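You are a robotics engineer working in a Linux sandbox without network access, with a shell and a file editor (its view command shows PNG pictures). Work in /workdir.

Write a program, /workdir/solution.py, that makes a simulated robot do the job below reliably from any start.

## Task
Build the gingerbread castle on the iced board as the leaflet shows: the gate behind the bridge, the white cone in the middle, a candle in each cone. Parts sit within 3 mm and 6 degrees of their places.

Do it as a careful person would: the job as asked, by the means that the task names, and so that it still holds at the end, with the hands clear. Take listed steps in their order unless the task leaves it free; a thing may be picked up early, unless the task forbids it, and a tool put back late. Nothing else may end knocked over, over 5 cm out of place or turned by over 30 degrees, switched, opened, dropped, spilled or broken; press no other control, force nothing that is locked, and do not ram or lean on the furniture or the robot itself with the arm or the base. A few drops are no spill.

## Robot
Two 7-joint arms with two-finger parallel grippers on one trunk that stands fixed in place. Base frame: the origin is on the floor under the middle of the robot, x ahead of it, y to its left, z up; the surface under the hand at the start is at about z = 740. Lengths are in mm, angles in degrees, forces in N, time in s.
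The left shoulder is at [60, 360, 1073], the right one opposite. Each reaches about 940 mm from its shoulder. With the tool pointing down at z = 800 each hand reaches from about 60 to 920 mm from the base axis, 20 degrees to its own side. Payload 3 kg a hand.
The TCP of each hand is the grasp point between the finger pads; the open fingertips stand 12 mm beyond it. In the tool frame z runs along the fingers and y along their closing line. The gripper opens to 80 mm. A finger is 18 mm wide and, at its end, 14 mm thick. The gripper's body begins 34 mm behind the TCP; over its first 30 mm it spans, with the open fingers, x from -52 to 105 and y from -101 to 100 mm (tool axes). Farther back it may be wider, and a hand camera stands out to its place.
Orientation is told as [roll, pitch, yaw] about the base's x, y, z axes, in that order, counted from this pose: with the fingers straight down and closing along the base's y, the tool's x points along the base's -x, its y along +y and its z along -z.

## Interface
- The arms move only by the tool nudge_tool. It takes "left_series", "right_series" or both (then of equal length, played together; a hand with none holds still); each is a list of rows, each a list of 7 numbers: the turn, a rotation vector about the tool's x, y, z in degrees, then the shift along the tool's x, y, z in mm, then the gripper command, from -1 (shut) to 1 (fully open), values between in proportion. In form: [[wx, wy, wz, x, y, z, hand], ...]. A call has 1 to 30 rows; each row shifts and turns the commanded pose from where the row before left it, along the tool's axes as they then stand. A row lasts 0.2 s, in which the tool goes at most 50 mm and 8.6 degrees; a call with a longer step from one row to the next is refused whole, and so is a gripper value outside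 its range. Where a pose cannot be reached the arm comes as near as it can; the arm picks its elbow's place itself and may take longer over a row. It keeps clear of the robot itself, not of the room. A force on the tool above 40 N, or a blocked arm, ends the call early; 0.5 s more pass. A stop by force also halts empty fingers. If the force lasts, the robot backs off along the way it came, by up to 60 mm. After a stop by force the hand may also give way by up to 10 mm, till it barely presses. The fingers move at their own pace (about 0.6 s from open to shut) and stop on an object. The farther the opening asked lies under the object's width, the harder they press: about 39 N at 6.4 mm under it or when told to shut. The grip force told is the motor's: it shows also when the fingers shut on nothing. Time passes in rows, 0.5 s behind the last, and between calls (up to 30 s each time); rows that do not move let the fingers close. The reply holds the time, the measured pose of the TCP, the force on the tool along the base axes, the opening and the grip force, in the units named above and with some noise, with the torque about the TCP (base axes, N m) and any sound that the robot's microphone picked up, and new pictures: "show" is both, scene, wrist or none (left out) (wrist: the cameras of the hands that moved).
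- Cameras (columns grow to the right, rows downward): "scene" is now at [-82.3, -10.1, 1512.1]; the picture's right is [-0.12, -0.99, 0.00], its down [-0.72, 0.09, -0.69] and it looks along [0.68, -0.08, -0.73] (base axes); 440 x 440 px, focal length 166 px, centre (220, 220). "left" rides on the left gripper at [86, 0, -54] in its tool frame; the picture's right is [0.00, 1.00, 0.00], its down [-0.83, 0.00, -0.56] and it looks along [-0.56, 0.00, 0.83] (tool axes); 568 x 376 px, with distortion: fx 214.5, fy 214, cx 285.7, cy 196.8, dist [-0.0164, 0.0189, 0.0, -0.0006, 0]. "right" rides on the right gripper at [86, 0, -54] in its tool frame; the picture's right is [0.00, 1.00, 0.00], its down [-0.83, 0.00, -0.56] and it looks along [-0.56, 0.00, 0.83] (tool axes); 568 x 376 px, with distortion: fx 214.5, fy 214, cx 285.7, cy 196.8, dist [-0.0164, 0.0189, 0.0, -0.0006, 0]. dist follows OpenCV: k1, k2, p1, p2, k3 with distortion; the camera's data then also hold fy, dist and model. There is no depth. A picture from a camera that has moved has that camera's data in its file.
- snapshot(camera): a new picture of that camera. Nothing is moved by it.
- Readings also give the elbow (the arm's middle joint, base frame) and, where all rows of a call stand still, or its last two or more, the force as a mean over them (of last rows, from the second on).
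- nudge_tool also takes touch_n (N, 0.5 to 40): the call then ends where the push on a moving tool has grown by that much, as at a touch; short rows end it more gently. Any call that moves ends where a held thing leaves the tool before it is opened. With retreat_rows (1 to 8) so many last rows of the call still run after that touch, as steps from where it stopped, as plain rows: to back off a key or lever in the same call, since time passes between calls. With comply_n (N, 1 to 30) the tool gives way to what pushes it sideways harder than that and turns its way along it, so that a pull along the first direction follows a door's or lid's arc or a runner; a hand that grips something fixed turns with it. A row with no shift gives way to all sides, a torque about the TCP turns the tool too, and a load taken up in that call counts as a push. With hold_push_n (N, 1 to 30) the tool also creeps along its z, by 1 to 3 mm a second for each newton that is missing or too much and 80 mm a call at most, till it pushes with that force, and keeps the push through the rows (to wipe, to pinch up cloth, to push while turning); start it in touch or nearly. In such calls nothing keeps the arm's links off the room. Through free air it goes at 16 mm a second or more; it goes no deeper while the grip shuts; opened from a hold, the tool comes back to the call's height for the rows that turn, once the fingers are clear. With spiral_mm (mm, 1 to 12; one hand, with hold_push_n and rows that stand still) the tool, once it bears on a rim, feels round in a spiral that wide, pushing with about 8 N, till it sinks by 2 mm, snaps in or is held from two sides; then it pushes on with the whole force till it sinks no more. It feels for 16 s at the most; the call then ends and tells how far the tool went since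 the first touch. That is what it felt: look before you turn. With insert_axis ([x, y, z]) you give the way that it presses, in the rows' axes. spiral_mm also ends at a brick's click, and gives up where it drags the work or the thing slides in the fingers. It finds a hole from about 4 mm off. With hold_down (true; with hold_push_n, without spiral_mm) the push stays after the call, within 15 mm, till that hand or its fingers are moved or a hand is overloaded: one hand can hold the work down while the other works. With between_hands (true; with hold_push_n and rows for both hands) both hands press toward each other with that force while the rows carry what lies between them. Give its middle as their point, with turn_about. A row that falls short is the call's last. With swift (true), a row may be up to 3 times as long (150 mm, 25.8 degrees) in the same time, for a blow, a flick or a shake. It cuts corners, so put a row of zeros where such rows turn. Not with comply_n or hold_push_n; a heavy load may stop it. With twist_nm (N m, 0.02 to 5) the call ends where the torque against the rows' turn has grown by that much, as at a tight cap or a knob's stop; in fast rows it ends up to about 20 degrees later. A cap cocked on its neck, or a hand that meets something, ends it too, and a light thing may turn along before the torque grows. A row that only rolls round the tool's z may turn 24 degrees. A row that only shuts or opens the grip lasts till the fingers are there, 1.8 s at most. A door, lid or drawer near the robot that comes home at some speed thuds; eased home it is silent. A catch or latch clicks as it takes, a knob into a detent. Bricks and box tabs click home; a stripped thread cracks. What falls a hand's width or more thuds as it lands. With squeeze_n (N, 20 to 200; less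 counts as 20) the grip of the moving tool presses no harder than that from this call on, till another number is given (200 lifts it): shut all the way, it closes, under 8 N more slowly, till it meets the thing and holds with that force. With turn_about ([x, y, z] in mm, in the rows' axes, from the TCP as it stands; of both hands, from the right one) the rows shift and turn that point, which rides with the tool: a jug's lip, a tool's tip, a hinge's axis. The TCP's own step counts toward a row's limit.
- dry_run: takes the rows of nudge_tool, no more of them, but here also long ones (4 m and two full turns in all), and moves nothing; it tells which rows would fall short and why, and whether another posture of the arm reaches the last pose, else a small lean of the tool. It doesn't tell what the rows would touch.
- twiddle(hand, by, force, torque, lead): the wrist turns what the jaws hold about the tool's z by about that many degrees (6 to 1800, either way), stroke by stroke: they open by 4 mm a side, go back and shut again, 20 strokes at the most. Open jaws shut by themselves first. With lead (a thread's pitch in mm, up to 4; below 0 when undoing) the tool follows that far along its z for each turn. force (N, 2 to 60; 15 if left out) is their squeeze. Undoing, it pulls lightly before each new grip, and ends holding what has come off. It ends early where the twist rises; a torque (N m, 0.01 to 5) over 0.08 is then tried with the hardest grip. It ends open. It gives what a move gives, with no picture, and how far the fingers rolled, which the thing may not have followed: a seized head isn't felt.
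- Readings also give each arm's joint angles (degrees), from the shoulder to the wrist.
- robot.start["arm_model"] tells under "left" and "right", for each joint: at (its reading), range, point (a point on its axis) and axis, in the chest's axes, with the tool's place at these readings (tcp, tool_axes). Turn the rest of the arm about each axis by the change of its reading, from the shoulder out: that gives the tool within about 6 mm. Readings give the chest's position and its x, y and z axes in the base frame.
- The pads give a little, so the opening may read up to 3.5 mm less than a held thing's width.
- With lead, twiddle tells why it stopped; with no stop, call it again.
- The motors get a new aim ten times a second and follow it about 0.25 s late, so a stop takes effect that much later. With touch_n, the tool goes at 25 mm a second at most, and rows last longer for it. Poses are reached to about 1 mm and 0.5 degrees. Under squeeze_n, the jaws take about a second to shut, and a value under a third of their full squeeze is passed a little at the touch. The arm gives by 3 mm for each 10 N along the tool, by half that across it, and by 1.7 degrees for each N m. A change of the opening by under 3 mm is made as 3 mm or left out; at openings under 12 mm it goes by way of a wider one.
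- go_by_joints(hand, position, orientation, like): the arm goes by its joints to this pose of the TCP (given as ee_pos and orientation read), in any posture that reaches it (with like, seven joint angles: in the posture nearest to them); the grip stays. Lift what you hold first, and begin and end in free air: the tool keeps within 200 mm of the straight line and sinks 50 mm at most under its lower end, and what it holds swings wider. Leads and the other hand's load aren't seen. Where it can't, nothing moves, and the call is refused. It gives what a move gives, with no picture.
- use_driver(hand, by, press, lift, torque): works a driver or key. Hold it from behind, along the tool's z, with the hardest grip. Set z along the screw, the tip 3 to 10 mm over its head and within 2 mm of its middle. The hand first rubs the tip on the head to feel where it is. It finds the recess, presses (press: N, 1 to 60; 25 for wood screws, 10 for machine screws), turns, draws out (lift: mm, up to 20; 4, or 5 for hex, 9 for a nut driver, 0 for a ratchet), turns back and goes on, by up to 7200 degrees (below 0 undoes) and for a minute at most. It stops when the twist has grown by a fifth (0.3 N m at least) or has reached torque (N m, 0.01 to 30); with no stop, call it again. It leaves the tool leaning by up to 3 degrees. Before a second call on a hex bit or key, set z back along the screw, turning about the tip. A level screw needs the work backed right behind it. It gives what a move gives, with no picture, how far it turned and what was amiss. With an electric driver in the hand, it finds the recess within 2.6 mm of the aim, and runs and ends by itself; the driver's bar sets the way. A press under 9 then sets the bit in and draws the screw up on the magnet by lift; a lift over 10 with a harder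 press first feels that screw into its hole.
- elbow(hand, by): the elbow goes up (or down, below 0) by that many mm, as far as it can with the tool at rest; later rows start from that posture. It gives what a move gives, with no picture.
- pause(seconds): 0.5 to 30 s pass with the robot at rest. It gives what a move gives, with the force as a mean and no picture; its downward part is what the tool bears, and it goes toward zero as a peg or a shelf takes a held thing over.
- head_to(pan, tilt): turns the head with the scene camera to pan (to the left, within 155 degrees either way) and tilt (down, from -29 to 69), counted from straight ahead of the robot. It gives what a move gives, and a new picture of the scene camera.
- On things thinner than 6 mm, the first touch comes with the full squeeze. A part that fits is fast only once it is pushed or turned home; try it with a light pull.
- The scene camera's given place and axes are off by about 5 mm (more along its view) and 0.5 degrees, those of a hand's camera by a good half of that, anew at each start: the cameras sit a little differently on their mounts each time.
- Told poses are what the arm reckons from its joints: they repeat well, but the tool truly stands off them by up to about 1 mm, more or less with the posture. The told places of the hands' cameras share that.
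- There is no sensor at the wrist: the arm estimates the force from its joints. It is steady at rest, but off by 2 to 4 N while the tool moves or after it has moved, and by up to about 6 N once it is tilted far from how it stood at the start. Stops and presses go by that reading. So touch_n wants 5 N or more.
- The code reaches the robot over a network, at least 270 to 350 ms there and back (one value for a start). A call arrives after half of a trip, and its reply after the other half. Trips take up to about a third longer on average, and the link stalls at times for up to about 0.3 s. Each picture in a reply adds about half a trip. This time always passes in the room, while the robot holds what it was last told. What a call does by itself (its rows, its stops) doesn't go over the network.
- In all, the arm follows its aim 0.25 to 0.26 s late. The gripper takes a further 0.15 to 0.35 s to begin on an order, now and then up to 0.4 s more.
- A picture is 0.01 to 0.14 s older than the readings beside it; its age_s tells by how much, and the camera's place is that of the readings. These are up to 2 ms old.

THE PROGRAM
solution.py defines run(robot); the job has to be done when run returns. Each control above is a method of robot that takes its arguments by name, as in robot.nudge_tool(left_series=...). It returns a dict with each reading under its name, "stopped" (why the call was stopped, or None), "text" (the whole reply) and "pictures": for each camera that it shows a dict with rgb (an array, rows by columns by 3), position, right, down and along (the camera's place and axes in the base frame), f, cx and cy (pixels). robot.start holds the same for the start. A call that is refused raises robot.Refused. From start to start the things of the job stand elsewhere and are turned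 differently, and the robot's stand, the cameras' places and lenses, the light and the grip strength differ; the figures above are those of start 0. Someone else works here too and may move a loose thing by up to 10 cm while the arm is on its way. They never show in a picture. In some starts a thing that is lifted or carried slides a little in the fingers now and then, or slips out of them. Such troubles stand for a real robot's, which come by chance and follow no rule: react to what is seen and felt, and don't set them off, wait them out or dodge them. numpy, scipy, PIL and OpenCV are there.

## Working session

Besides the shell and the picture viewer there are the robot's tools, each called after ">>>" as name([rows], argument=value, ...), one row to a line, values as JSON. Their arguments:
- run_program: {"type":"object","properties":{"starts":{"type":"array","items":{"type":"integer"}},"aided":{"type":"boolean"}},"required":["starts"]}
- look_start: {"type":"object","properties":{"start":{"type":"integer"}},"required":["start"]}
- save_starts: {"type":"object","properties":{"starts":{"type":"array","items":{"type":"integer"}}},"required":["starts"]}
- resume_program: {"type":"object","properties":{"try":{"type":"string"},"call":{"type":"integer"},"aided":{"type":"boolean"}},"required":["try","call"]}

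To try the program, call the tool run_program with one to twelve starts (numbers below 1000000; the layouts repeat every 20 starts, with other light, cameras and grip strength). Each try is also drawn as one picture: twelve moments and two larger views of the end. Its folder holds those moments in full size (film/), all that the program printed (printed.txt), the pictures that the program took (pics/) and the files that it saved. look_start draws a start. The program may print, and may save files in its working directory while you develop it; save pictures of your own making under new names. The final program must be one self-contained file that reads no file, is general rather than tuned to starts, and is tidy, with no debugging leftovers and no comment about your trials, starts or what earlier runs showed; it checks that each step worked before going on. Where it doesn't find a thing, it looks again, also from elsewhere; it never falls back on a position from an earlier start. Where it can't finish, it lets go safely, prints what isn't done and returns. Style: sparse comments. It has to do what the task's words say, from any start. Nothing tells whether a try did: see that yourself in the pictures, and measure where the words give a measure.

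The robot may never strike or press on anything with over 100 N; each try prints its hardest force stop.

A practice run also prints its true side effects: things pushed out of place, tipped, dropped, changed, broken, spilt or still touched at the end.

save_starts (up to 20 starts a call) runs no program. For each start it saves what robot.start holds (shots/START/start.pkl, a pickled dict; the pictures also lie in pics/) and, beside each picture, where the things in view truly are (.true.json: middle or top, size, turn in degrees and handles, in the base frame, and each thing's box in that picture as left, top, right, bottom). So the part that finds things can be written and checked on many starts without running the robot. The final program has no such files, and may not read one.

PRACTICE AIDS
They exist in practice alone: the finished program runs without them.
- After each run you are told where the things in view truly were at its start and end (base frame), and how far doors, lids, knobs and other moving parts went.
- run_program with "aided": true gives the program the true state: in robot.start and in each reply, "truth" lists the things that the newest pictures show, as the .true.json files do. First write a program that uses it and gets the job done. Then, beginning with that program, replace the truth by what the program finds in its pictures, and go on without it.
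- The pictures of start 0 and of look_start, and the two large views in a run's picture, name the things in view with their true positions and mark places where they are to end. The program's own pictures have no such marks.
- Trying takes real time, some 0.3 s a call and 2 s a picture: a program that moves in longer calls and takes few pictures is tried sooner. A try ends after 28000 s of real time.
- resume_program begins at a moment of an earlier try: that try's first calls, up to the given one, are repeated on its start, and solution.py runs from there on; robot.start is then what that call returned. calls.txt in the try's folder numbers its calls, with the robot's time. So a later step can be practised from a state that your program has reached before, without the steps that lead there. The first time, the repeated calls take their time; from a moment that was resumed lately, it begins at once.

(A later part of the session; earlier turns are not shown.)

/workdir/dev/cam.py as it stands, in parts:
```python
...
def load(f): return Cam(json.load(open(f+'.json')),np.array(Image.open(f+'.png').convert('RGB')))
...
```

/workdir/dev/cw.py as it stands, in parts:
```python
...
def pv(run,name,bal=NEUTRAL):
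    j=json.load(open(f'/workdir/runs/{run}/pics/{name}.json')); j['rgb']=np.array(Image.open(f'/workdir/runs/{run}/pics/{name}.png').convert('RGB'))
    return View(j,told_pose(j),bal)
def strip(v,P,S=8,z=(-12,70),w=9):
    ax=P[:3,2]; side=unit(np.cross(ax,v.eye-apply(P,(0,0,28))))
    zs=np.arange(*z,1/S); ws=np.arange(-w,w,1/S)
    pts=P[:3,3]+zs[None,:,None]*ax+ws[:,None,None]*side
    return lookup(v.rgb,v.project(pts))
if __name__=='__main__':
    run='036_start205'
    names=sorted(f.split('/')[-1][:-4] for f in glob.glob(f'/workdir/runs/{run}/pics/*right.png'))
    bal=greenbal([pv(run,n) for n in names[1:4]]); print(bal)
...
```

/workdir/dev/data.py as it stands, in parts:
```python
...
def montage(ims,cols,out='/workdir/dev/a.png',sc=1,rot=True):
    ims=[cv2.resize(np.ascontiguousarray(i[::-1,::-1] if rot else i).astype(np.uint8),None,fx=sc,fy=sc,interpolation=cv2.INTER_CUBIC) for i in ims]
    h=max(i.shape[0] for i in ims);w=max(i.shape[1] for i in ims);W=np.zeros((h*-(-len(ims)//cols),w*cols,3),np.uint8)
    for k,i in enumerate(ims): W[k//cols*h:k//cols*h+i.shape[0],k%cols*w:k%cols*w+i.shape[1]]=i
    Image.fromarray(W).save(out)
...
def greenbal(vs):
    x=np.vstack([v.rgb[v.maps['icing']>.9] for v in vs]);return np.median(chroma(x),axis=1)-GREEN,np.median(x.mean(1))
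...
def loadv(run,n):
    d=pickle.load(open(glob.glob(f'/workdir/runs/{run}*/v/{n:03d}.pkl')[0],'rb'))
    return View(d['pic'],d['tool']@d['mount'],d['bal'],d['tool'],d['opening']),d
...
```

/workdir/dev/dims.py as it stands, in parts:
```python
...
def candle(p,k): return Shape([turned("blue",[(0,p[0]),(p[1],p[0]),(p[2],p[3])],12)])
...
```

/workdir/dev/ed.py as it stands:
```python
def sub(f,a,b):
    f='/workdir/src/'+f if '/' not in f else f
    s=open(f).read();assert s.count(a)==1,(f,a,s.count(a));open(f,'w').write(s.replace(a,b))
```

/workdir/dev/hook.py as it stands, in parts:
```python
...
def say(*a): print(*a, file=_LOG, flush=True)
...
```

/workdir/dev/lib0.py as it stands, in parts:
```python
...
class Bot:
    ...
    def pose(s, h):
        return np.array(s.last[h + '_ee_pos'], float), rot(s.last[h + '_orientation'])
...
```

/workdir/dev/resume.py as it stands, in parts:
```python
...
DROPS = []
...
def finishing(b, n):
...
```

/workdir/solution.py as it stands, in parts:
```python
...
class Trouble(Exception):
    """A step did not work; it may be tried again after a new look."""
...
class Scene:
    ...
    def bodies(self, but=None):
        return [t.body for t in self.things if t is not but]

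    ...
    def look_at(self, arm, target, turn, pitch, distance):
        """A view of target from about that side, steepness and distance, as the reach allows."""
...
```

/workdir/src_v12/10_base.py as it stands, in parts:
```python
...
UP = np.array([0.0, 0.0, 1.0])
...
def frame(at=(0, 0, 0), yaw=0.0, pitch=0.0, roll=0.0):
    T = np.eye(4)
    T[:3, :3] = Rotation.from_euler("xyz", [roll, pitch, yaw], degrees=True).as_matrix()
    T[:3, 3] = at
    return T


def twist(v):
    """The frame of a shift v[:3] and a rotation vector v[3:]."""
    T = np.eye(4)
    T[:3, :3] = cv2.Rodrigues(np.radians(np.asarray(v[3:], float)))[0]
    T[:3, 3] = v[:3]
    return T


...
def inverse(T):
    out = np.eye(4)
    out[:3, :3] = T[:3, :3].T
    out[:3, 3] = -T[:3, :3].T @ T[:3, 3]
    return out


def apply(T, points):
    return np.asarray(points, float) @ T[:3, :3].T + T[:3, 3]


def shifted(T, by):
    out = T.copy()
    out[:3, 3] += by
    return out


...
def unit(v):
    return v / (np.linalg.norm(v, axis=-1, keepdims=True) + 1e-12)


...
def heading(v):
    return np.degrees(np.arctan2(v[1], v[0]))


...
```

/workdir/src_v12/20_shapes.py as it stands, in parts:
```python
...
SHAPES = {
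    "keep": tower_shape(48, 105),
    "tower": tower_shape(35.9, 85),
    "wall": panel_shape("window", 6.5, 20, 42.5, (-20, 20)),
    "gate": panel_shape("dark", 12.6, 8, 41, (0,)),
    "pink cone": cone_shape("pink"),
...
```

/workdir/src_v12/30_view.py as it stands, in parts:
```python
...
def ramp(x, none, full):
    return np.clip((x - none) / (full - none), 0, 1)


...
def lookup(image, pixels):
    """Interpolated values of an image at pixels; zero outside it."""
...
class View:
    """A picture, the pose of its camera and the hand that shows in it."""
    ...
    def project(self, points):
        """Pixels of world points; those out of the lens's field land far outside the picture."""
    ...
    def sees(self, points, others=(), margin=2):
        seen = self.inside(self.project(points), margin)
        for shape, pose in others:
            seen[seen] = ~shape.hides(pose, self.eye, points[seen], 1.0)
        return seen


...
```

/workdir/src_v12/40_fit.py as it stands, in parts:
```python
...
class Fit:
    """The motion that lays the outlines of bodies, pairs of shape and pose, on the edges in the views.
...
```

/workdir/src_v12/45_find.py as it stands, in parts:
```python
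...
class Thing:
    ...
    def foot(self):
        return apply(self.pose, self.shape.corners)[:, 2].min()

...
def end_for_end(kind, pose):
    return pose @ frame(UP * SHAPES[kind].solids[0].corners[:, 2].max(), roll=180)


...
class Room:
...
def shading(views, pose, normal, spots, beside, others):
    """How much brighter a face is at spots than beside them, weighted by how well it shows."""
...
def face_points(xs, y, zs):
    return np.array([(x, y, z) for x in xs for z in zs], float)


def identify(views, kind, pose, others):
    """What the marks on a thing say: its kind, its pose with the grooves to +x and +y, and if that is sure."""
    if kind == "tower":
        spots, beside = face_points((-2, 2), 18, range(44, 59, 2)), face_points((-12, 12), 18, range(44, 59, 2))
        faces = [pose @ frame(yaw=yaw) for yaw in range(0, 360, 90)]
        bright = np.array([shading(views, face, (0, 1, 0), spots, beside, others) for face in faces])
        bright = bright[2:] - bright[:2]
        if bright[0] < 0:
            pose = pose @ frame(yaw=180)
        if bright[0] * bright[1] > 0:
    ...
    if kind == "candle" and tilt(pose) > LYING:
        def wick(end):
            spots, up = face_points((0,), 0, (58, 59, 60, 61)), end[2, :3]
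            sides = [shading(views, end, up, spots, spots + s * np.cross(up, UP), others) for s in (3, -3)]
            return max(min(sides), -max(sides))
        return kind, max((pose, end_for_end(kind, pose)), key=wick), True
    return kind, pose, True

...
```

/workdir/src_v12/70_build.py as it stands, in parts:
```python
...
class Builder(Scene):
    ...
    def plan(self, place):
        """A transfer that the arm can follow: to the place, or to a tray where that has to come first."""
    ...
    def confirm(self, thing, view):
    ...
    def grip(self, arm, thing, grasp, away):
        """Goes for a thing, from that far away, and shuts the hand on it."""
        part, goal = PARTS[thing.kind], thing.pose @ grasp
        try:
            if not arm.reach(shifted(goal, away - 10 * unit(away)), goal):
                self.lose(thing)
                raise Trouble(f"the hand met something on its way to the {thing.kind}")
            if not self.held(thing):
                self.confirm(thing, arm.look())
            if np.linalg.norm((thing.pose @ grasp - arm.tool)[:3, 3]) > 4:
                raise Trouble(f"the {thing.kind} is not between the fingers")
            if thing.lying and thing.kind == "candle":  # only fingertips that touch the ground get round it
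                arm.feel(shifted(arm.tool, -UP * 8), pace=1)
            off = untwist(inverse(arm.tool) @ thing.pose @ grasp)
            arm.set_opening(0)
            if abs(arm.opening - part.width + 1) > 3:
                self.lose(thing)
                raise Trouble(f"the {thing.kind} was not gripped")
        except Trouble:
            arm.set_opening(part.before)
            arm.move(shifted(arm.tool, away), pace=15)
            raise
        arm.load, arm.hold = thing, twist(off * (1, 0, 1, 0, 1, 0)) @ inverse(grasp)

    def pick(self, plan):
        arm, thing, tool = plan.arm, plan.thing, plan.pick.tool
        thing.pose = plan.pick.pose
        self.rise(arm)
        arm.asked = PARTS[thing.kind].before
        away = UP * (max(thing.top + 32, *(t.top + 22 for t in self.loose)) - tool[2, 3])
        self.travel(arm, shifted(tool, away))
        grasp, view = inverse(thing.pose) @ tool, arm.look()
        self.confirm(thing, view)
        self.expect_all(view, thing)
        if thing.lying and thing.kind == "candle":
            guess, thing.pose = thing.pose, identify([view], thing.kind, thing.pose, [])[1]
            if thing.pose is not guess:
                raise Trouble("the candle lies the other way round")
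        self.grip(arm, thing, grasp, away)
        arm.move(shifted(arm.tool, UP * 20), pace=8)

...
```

View /workdir/dev/a.png

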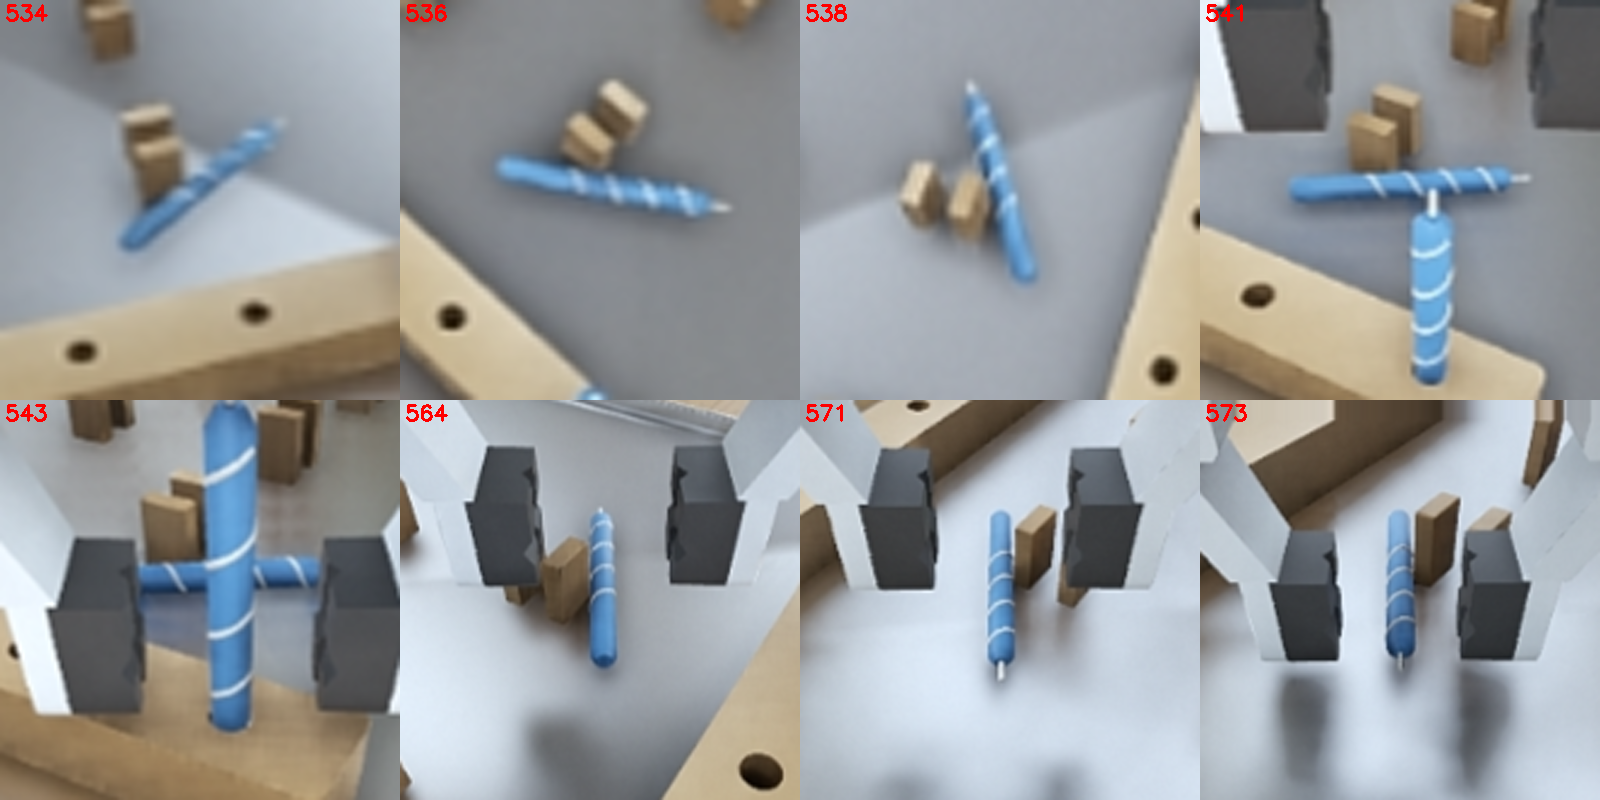

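```bash
cd /workdir && python3 - <<'EOF'
import sys; sys.path.insert(0,'dev')
from ed import sub
sub('src/45_find.py','''        def wick(end):
            spots, up = face_points((0,), 0, (58, 59, 60, 61)), end[2, :3]
            sides = [shading(views, end, up, spots, spots + s * np.cross(up, UP), others) for s in (3, -3)]
            return max(min(sides), -max(sides))
        return kind, max((pose, end_for_end(kind, pose)), key=wick), True
''','''        lead = sum(striping(view, pose, others) for view in views)
        return kind, pose if lead >= 0 else end_for_end(kind, pose), abs(lead) > 0.02
''')
sub('src/45_find.py','''def identify(views, kind, pose, others):
''','''def striping(view, pose, others):
    """How much more a candle's top end shows of thin white stripes than its foot, which is plain."""
    axis = apply(pose, face_points((0,), 0, np.arange(2, 54.1, 0.5)))
    facing = unit(np.cross(np.cross(pose[:3, 2], view.eye - axis), pose[:3, 2]))
    points = axis + 2.9 * facing
    red = np.log(lookup(view.rgb, view.project(points))[:, 0] + 10)
    seen = ndimage.minimum_filter1d(view.sees(points, [*view.hand, *others]), 13)
    ridges = ndimage.white_tophat(red, 13) * (seen & seen[::-1])
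    return ridges[-32:].mean() - ridges[:32].mean()


def identify(views, kind, pose, others):
''')
EOF
cat > dev/cw2.py <<'EOF'
import sys; sys.path.insert(0,'/workdir/dev')
from cw import *
run='036_start205'
names=sorted(f.split('/')[-1][:-4] for f in glob.glob(f'/workdir/runs/{run}/pics/*right.png'))
bal=greenbal([pv(run,n) for n in names[1:4]])
sh=SHAPES['candle']; ims=[]
def show(tag,v,P,others=[]):
    best=max((Fit([v],[(sh,shifted(P,d))],(20,20,.02,.02,.02,20),others,(6,4,2.5,2),frame(apply(P,sh.middle),heading(P[:3,2]))) for d in [(0,0,0),(3,0,0),(-3,0,0),(0,3,0),(0,-3,0)]),key=lambda f:f.share)
    Q=best.pose; rng=np.random.default_rng(0)
    js=[striping(v,Q@twist(rng.normal(size=6)*(.7,.7,1.5,1,1,0)),others) for _ in range(200)]
    print(tag,'q%.2f'%best.share,'lead %.3f flipped %.3f'%(striping(v,Q,others),striping(v,end_for_end('candle',Q),others)),'jitter min %.3f wrong %d/200'%(min(js),sum(j<0 for j in js)))
    im=np.ascontiguousarray(np.uint8(strip(v,Q,6))); cv2.putText(im,tag,(2,14),0,.5,(255,0,0),1); ims.append(im)
v=pv(run,'564_right',bal)
a=v.project(np.array([[565,-475,747.]]))
P=frame((565,-475,747),-56,90)@frame((0,0,-28))
for n in ['534','536','538','541','564','571','573']: show(n,pv(run,n+'_right',bal),P)
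_,d=loadv('022_start143',41); P=[P for k,P,pl,h in d['things'] if k=='candle' and abs(P[2,2])<.6][0]
for n in [8,9,10,11,13,14,15,16,21,26,31,37,38,39,40,41]:
    v,d=loadv('022_start143',n); show(str(n),v,P,[(SHAPES[k],Q) for k,Q,pl,h in d['things'] if not(k=='candle' and abs(Q[2,2])<.6)])
montage(ims,3,rot=False)
EOF
python3 dev/cw2.py
```

```text
534 q0.85 lead 0.021 flipped -0.021 jitter min -0.028 wrong 17/200
536 q0.79 lead 0.117 flipped -0.117 jitter min 0.045 wrong 0/200
538 q0.78 lead 0.136 flipped -0.136 jitter min 0.011 wrong 0/200
541 q0.65 lead 0.110 flipped -0.110 jitter min 0.012 wrong 0/200
564 q0.82 lead 0.101 flipped -0.101 jitter min -0.011 wrong 1/200
571 q0.78 lead 0.051 flipped -0.051 jitter min 0.001 wrong 0/200
573 q0.66 lead 0.047 flipped -0.047 jitter min -0.004 wrong 4/200
8 q0.89 lead 0.017 flipped -0.017 jitter min -0.026 wrong 29/200
9 q0.86 lead 0.036 flipped -0.036 jitter min -0.035 wrong 14/200
10 q0.88 lead 0.054 flipped -0.054 jitter min -0.027 wrong 12/200
11 q0.76 lead 0.001 flipped -0.001 jitter min -0.026 wrong 14/200
13 q0.86 lead 0.025 flipped -0.025 jitter min -0.019 wrong 5/200
14 q0.87 lead 0.018 flipped -0.018 jitter min -0.032 wrong 44/200
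15 q0.87 lead 0.030 flipped -0.030 jitter min -0.012 wrong 7/200
16 q0.65 lead -0.018 flipped 0.018 jitter min -0.032 wrong 52/200
21 q0.82 lead 0.035 flipped -0.035 jitter min -0.019 wrong 7/200
26 q0.71 lead -0.006 flipped 0.006 jitter min -0.022 wrong 52/200
31 q0.69 lead 0.013 flipped -0.013 jitter min -0.012 wrong 4/200
37 q0.92 lead 0.012 flipped -0.012 jitter min -0.006 wrong 1/200
38 q0.82 lead 0.008 flipped -0.008 jitter min -0.015 wrong 16/200
39 q0.86 lead 0.009 flipped -0.009 jitter min -0.033 wrong 26/200
40 q0.81 lead -0.005 flipped 0.005 jitter min -0.074 wrong 128/200
41 q0.79 lead -0.013 flipped 0.013 jitter min -0.081 wrong 158/200
```

View /workdir/dev/a.png

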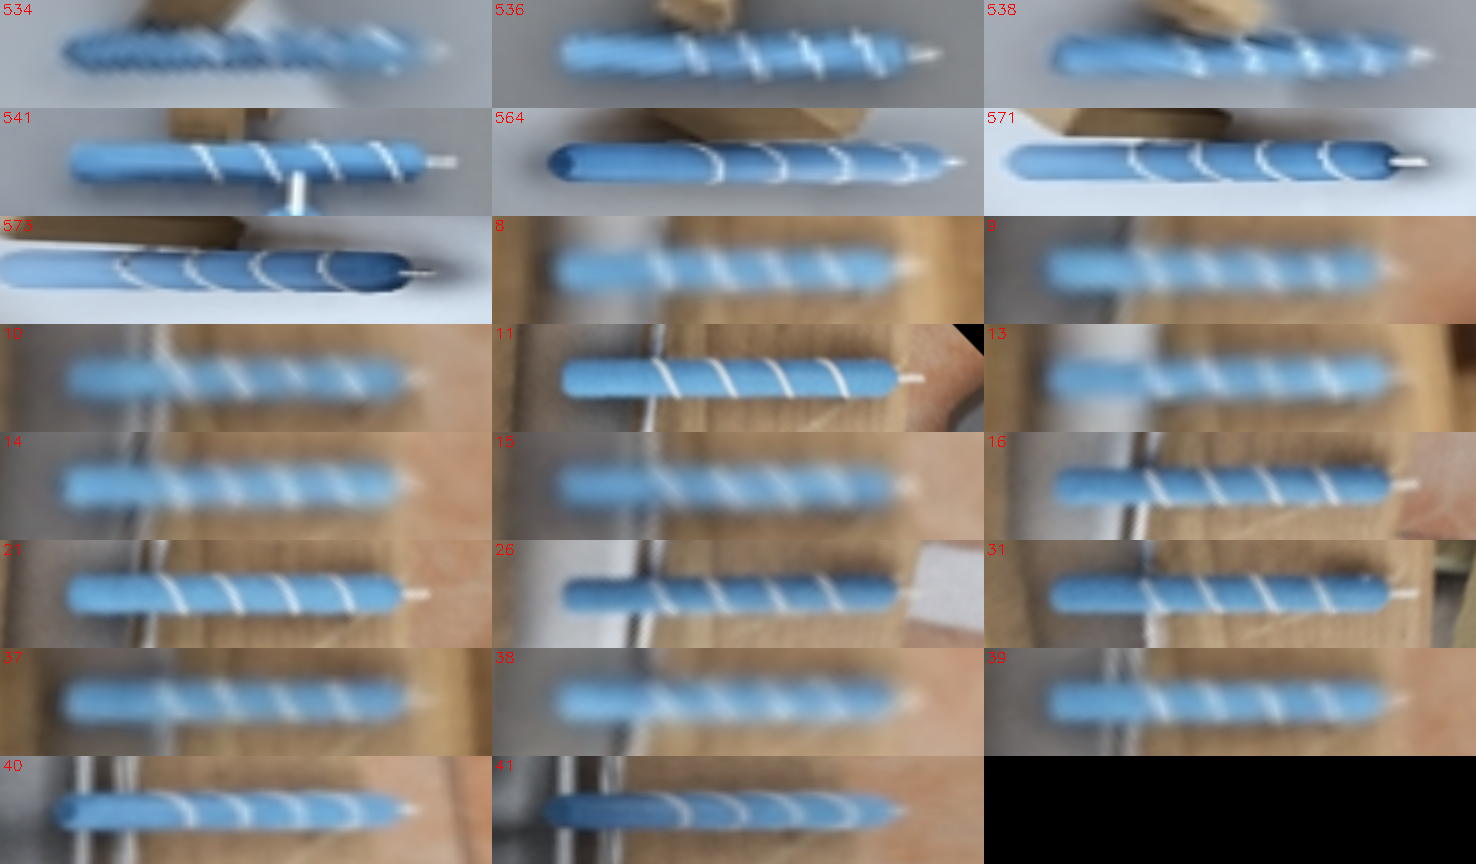

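```bash
cd /workdir && cat > dev/cw3.py <<'EOF'
import sys; sys.path.insert(0,'/workdir/dev')
from cw import *
from multiprocessing import Pool
def prof(v,P,a=0):
    zs=np.arange(-4,64,.25); axis=apply(P,face_points((0,),0,zs)); side=unit(np.cross(P[:3,2],v.eye-axis)); f=np.cross(side,P[:3,2])
    pts=axis+2.9*(np.cos(a)*f+np.sin(a)*side); return zs,np.log(lookup(v.rgb,v.project(pts))[:,0]+10),v.sees(pts,v.hand)
def one(run):
    out=[]
    for f in sorted(glob.glob(run+'/v/*.pkl'))[-42:]:
        d=pickle.load(open(f,'rb'))
        for k,P,pl,held in d['things']:
            if k=='candle' and held:
                v=View(d['pic'],d['tool']@d['mount'],d['bal'],d['tool'],d['opening'])
                out.append((run[-3:],f[-7:-4],prof(v,P),np.uint8(strip(v,P,4))))
    return out
if __name__=='__main__':
    R=sum(Pool(4).map(one,sorted(glob.glob('/workdir/runs/034_*'))),[])
    print(len(R)); R=R[::2][:48]
    montage([r[3] for r in R],4,rot=False)
EOF
python3 dev/cw3.py; nproc
```

```text
122
2
```

View /workdir/dev/a.png

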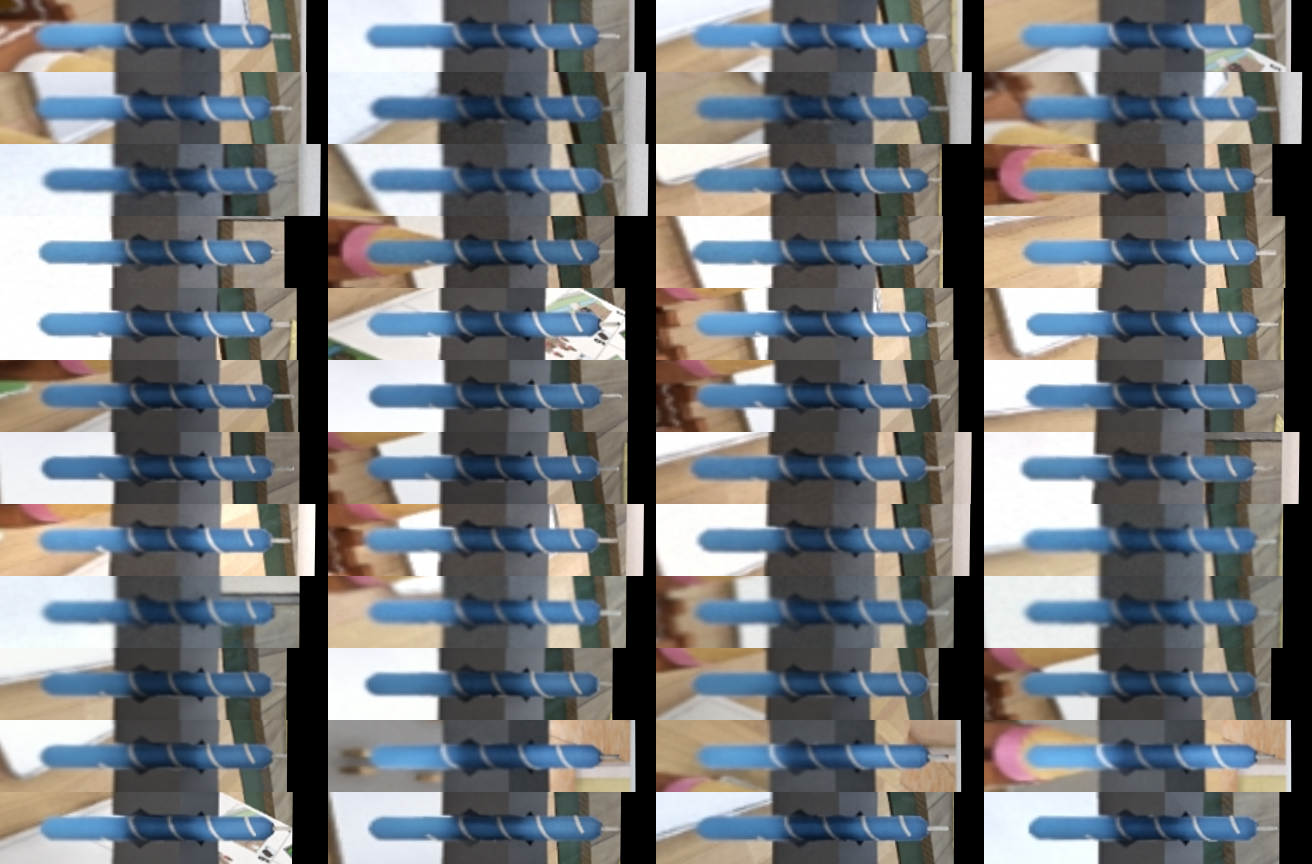

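```bash
cd /workdir && python3 - <<'EOF'
import re
s=open('src/45_find.py').read()
a=s.index('def striping('); b=s.index('def identify(')
s=s[:a]+'''def striping(view, pose, others):
    """How much nearer to a candle's top than to its foot its white spiral comes; the foot is plain."""
    heights = np.arange(0, 56.1, 0.5)
    facing = heading(apply(inverse(pose), view.eye))
    lines = np.array([apply(pose @ frame(yaw=facing + yaw), face_points((2.9,), 0, heights)) for yaw in (-25, 0, 25)])
    red = np.log(lookup(view.rgb, view.project(lines))[..., 0] + 10).mean(0)
    seen = ndimage.minimum_filter1d(view.sees(lines[1], [*view.hand, *others]), 9)
    stripes = ndimage.white_tophat(red, 13, mode="nearest") * (seen & seen[::-1])
    return (stripes - stripes[::-1]) @ (ramp(heights, 39, 47) * ramp(heights, 55, 52))


'''+s[b:]
open('src/45_find.py','w').write(s)
EOF
python3 dev/cw2.py
cat > dev/cw4.py <<'EOF'
import sys; sys.path.insert(0,'/workdir/dev')
from cw import *
from multiprocessing import Pool
def one(run):
    out=[];rng=np.random.default_rng(0)
    for f in sorted(glob.glob(run+'/v/*.pkl'))[-42:]:
        d=pickle.load(open(f,'rb'))
        for k,P,pl,held in d['things']:
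            if k=='candle' and held:
                v=View(d['pic'],d['tool']@d['mount'],d['bal'],d['tool'],d['opening'])
                js=[striping(v,P@twist(rng.normal(size=6)*(.4,.4,1,1,1,0)),[]) for _ in range(20)]
                out.append((int(run[-3:]),int(f[-7:-4]),striping(v,P,[]),sum(j<0 for j in js)))
    return out
if __name__=='__main__':
    R=np.array(sum(Pool(2).map(one,sorted(glob.glob('/workdir/runs/034_*')+glob.glob('/workdir/runs/031_*'))),[]))
    print(len(R),np.percentile(R[:,2],[0,1,5,25,50,75,100]),R[:,3].sum()/20/len(R)); print(R[np.argsort(R[:,2])[:8]])
EOF
python3 dev/cw4.py
```

```text
534 q0.85 lead 0.002 flipped -0.002 jitter min -0.291 wrong 43/200
536 q0.79 lead 2.210 flipped -2.210 jitter min 0.928 wrong 0/200
538 q0.78 lead 1.882 flipped -1.882 jitter min 0.299 wrong 0/200
541 q0.65 lead 2.320 flipped -2.320 jitter min 1.257 wrong 0/200
564 q0.82 lead 1.293 flipped -1.293 jitter min 0.212 wrong 0/200
571 q0.78 lead 2.193 flipped -2.193 jitter min 0.581 wrong 0/200
573 q0.66 lead 1.372 flipped -1.372 jitter min 0.090 wrong 0/200
8 q0.89 lead 1.005 flipped -1.005 jitter min -0.713 wrong 12/200
9 q0.86 lead 0.573 flipped -0.573 jitter min -0.832 wrong 48/200
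10 q0.88 lead 1.498 flipped -1.498 jitter min -0.515 wrong 4/200
11 q0.76 lead 1.184 flipped -1.184 jitter min -0.704 wrong 15/200
13 q0.86 lead 1.089 flipped -1.089 jitter min -0.469 wrong 7/200
14 q0.87 lead 0.522 flipped -0.522 jitter min -0.633 wrong 48/200
15 q0.87 lead 0.853 flipped -0.853 jitter min -0.664 wrong 12/200
16 q0.65 lead 1.239 flipped -1.239 jitter min -0.925 wrong 16/200
21 q0.82 lead 0.932 flipped -0.932 jitter min -0.684 wrong 15/200
26 q0.71 lead 1.075 flipped -1.075 jitter min -1.275 wrong 25/200
31 q0.69 lead 1.350 flipped -1.350 jitter min -0.937 wrong 4/200
37 q0.92 lead 0.980 flipped -0.980 jitter min -0.288 wrong 3/200
38 q0.82 lead 0.486 flipped -0.486 jitter min -0.650 wrong 34/200
39 q0.86 lead 0.827 flipped -0.827 jitter min -0.949 wrong 31/200
40 q0.81 lead 0.469 flipped -0.469 jitter min -0.961 wrong 60/200
41 q0.79 lead 0.220 flipped -0.220 jitter min -1.336 wrong 99/200
251 [-2.94 -1.34  1.81  2.46  2.71  2.92  7.7 ] 0.015737051792828687
[[175.   116.    -2.94  20.  ]
 [174.   115.    -2.11  20.  ]
 [177.   110.    -1.55  12.  ]
 [172.   105.    -1.13  20.  ]
 [172.   117.     1.59   0.  ]
 [176.   112.     1.61   0.  ]
 [176.   111.     1.62   0.  ]
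 [172.   106.     1.67   0.  ]]
```

```bash
cd /workdir && cat > dev/cw5.py <<'EOF'
import sys; sys.path.insert(0,'/workdir/dev')
from cw import *
ims=[]
for r,n in [(175,116),(174,115),(177,110),(172,105),(172,117),(176,112)]:
    v,d=loadv(f'031_start{r}',n); P=[P for k,P,pl,h in d['things'] if h][0]
    ims.append(np.uint8(strip(v,P,8)))
montage(ims,2,rot=False)
EOF
python3 dev/cw5.py
```

```text
(no output)
```

View /workdir/dev/a.png

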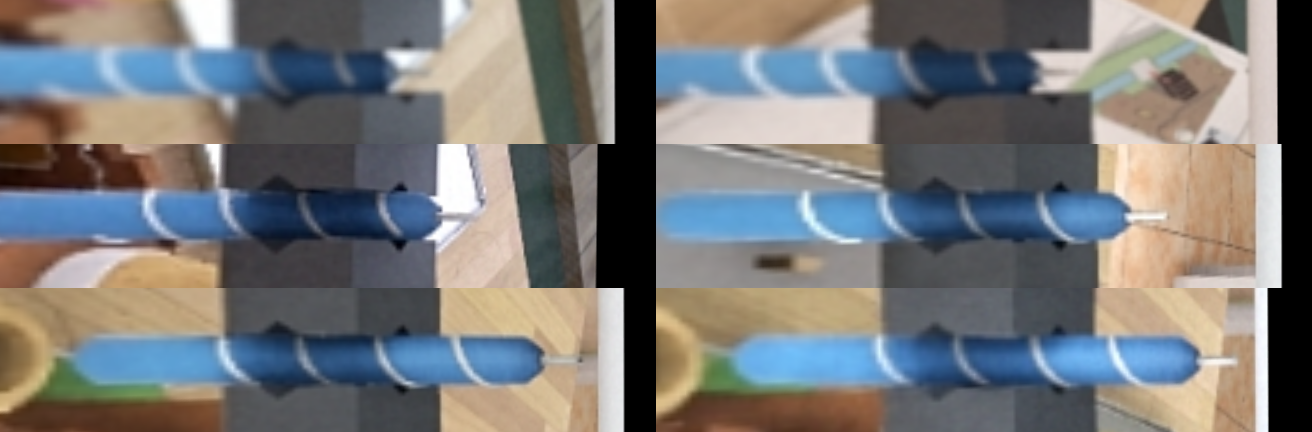

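```bash
cd /workdir && python3 - <<'EOF'
import sys; sys.path.insert(0,'dev')
from ed import sub
sub('src/45_find.py','abs(lead) > 0.02','abs(lead) > 1')
sub('src/70_build.py','''    def pick(self, plan):
        arm, thing, tool = plan.arm, plan.thing, plan.pick.tool
        thing.pose = plan.pick.pose
''','''    def check_ends(self, arm, candle):
        """Looks straight down on a lying candle from close by, to tell its top from its foot."""
        view = self.look_at(arm, candle.middle, 0, 30, 150)
        self.confirm(candle, view)
        guess, candle.pose = candle.pose, identify([view], candle.kind, candle.pose, self.bodies(candle))[1]
        if candle.pose is not guess:
            raise Trouble("the candle lies the other way round")

    def pick(self, plan):
        arm, thing, tool = plan.arm, plan.thing, plan.pick.tool
        if thing.lying and thing.kind == "candle":
            self.check_ends(arm, thing)
        thing.pose = plan.pick.pose
''')
sub('src/70_build.py','''        if thing.lying and thing.kind == "candle":
            guess, thing.pose = thing.pose, identify([view], thing.kind, thing.pose, [])[1]
            if thing.pose is not guess:
                raise Trouble("the candle lies the other way round")
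        self.grip(''','''        self.grip(''')
EOF
cat > dev/r6.py <<'EOF'
_st = striping
def striping(view, pose, others):
    r = _st(view, pose, others)
    if not _QUIET[0]: say('    STRIPES %.2f' % r, 'dist %d' % np.linalg.norm(view.eye - pose[:3, 3]), pose[:3, 3], pose[:3, 2])
    return r
def run(robot):
    b = Builder(robot); _LAST['r'] = robot.start
    rng = np.random.default_rng(int(robot.start['pictures']['scene']['rgb'].sum()))
    DROPS.extend([("candle", rng.uniform(35, 70), rng.uniform(3, 14) * rng.choice([-1, 1]), (*rng.uniform(-45, 45, 2), 0)) for _ in range(3)])
    finishing(b, 0)
EOF
cat src/[0-9]*.py dev/hook.py dev/resume.py dev/r6.py > solution.py && python3 -c "import ast;ast.parse(open('solution.py').read())"
```

```text
(no output)
```

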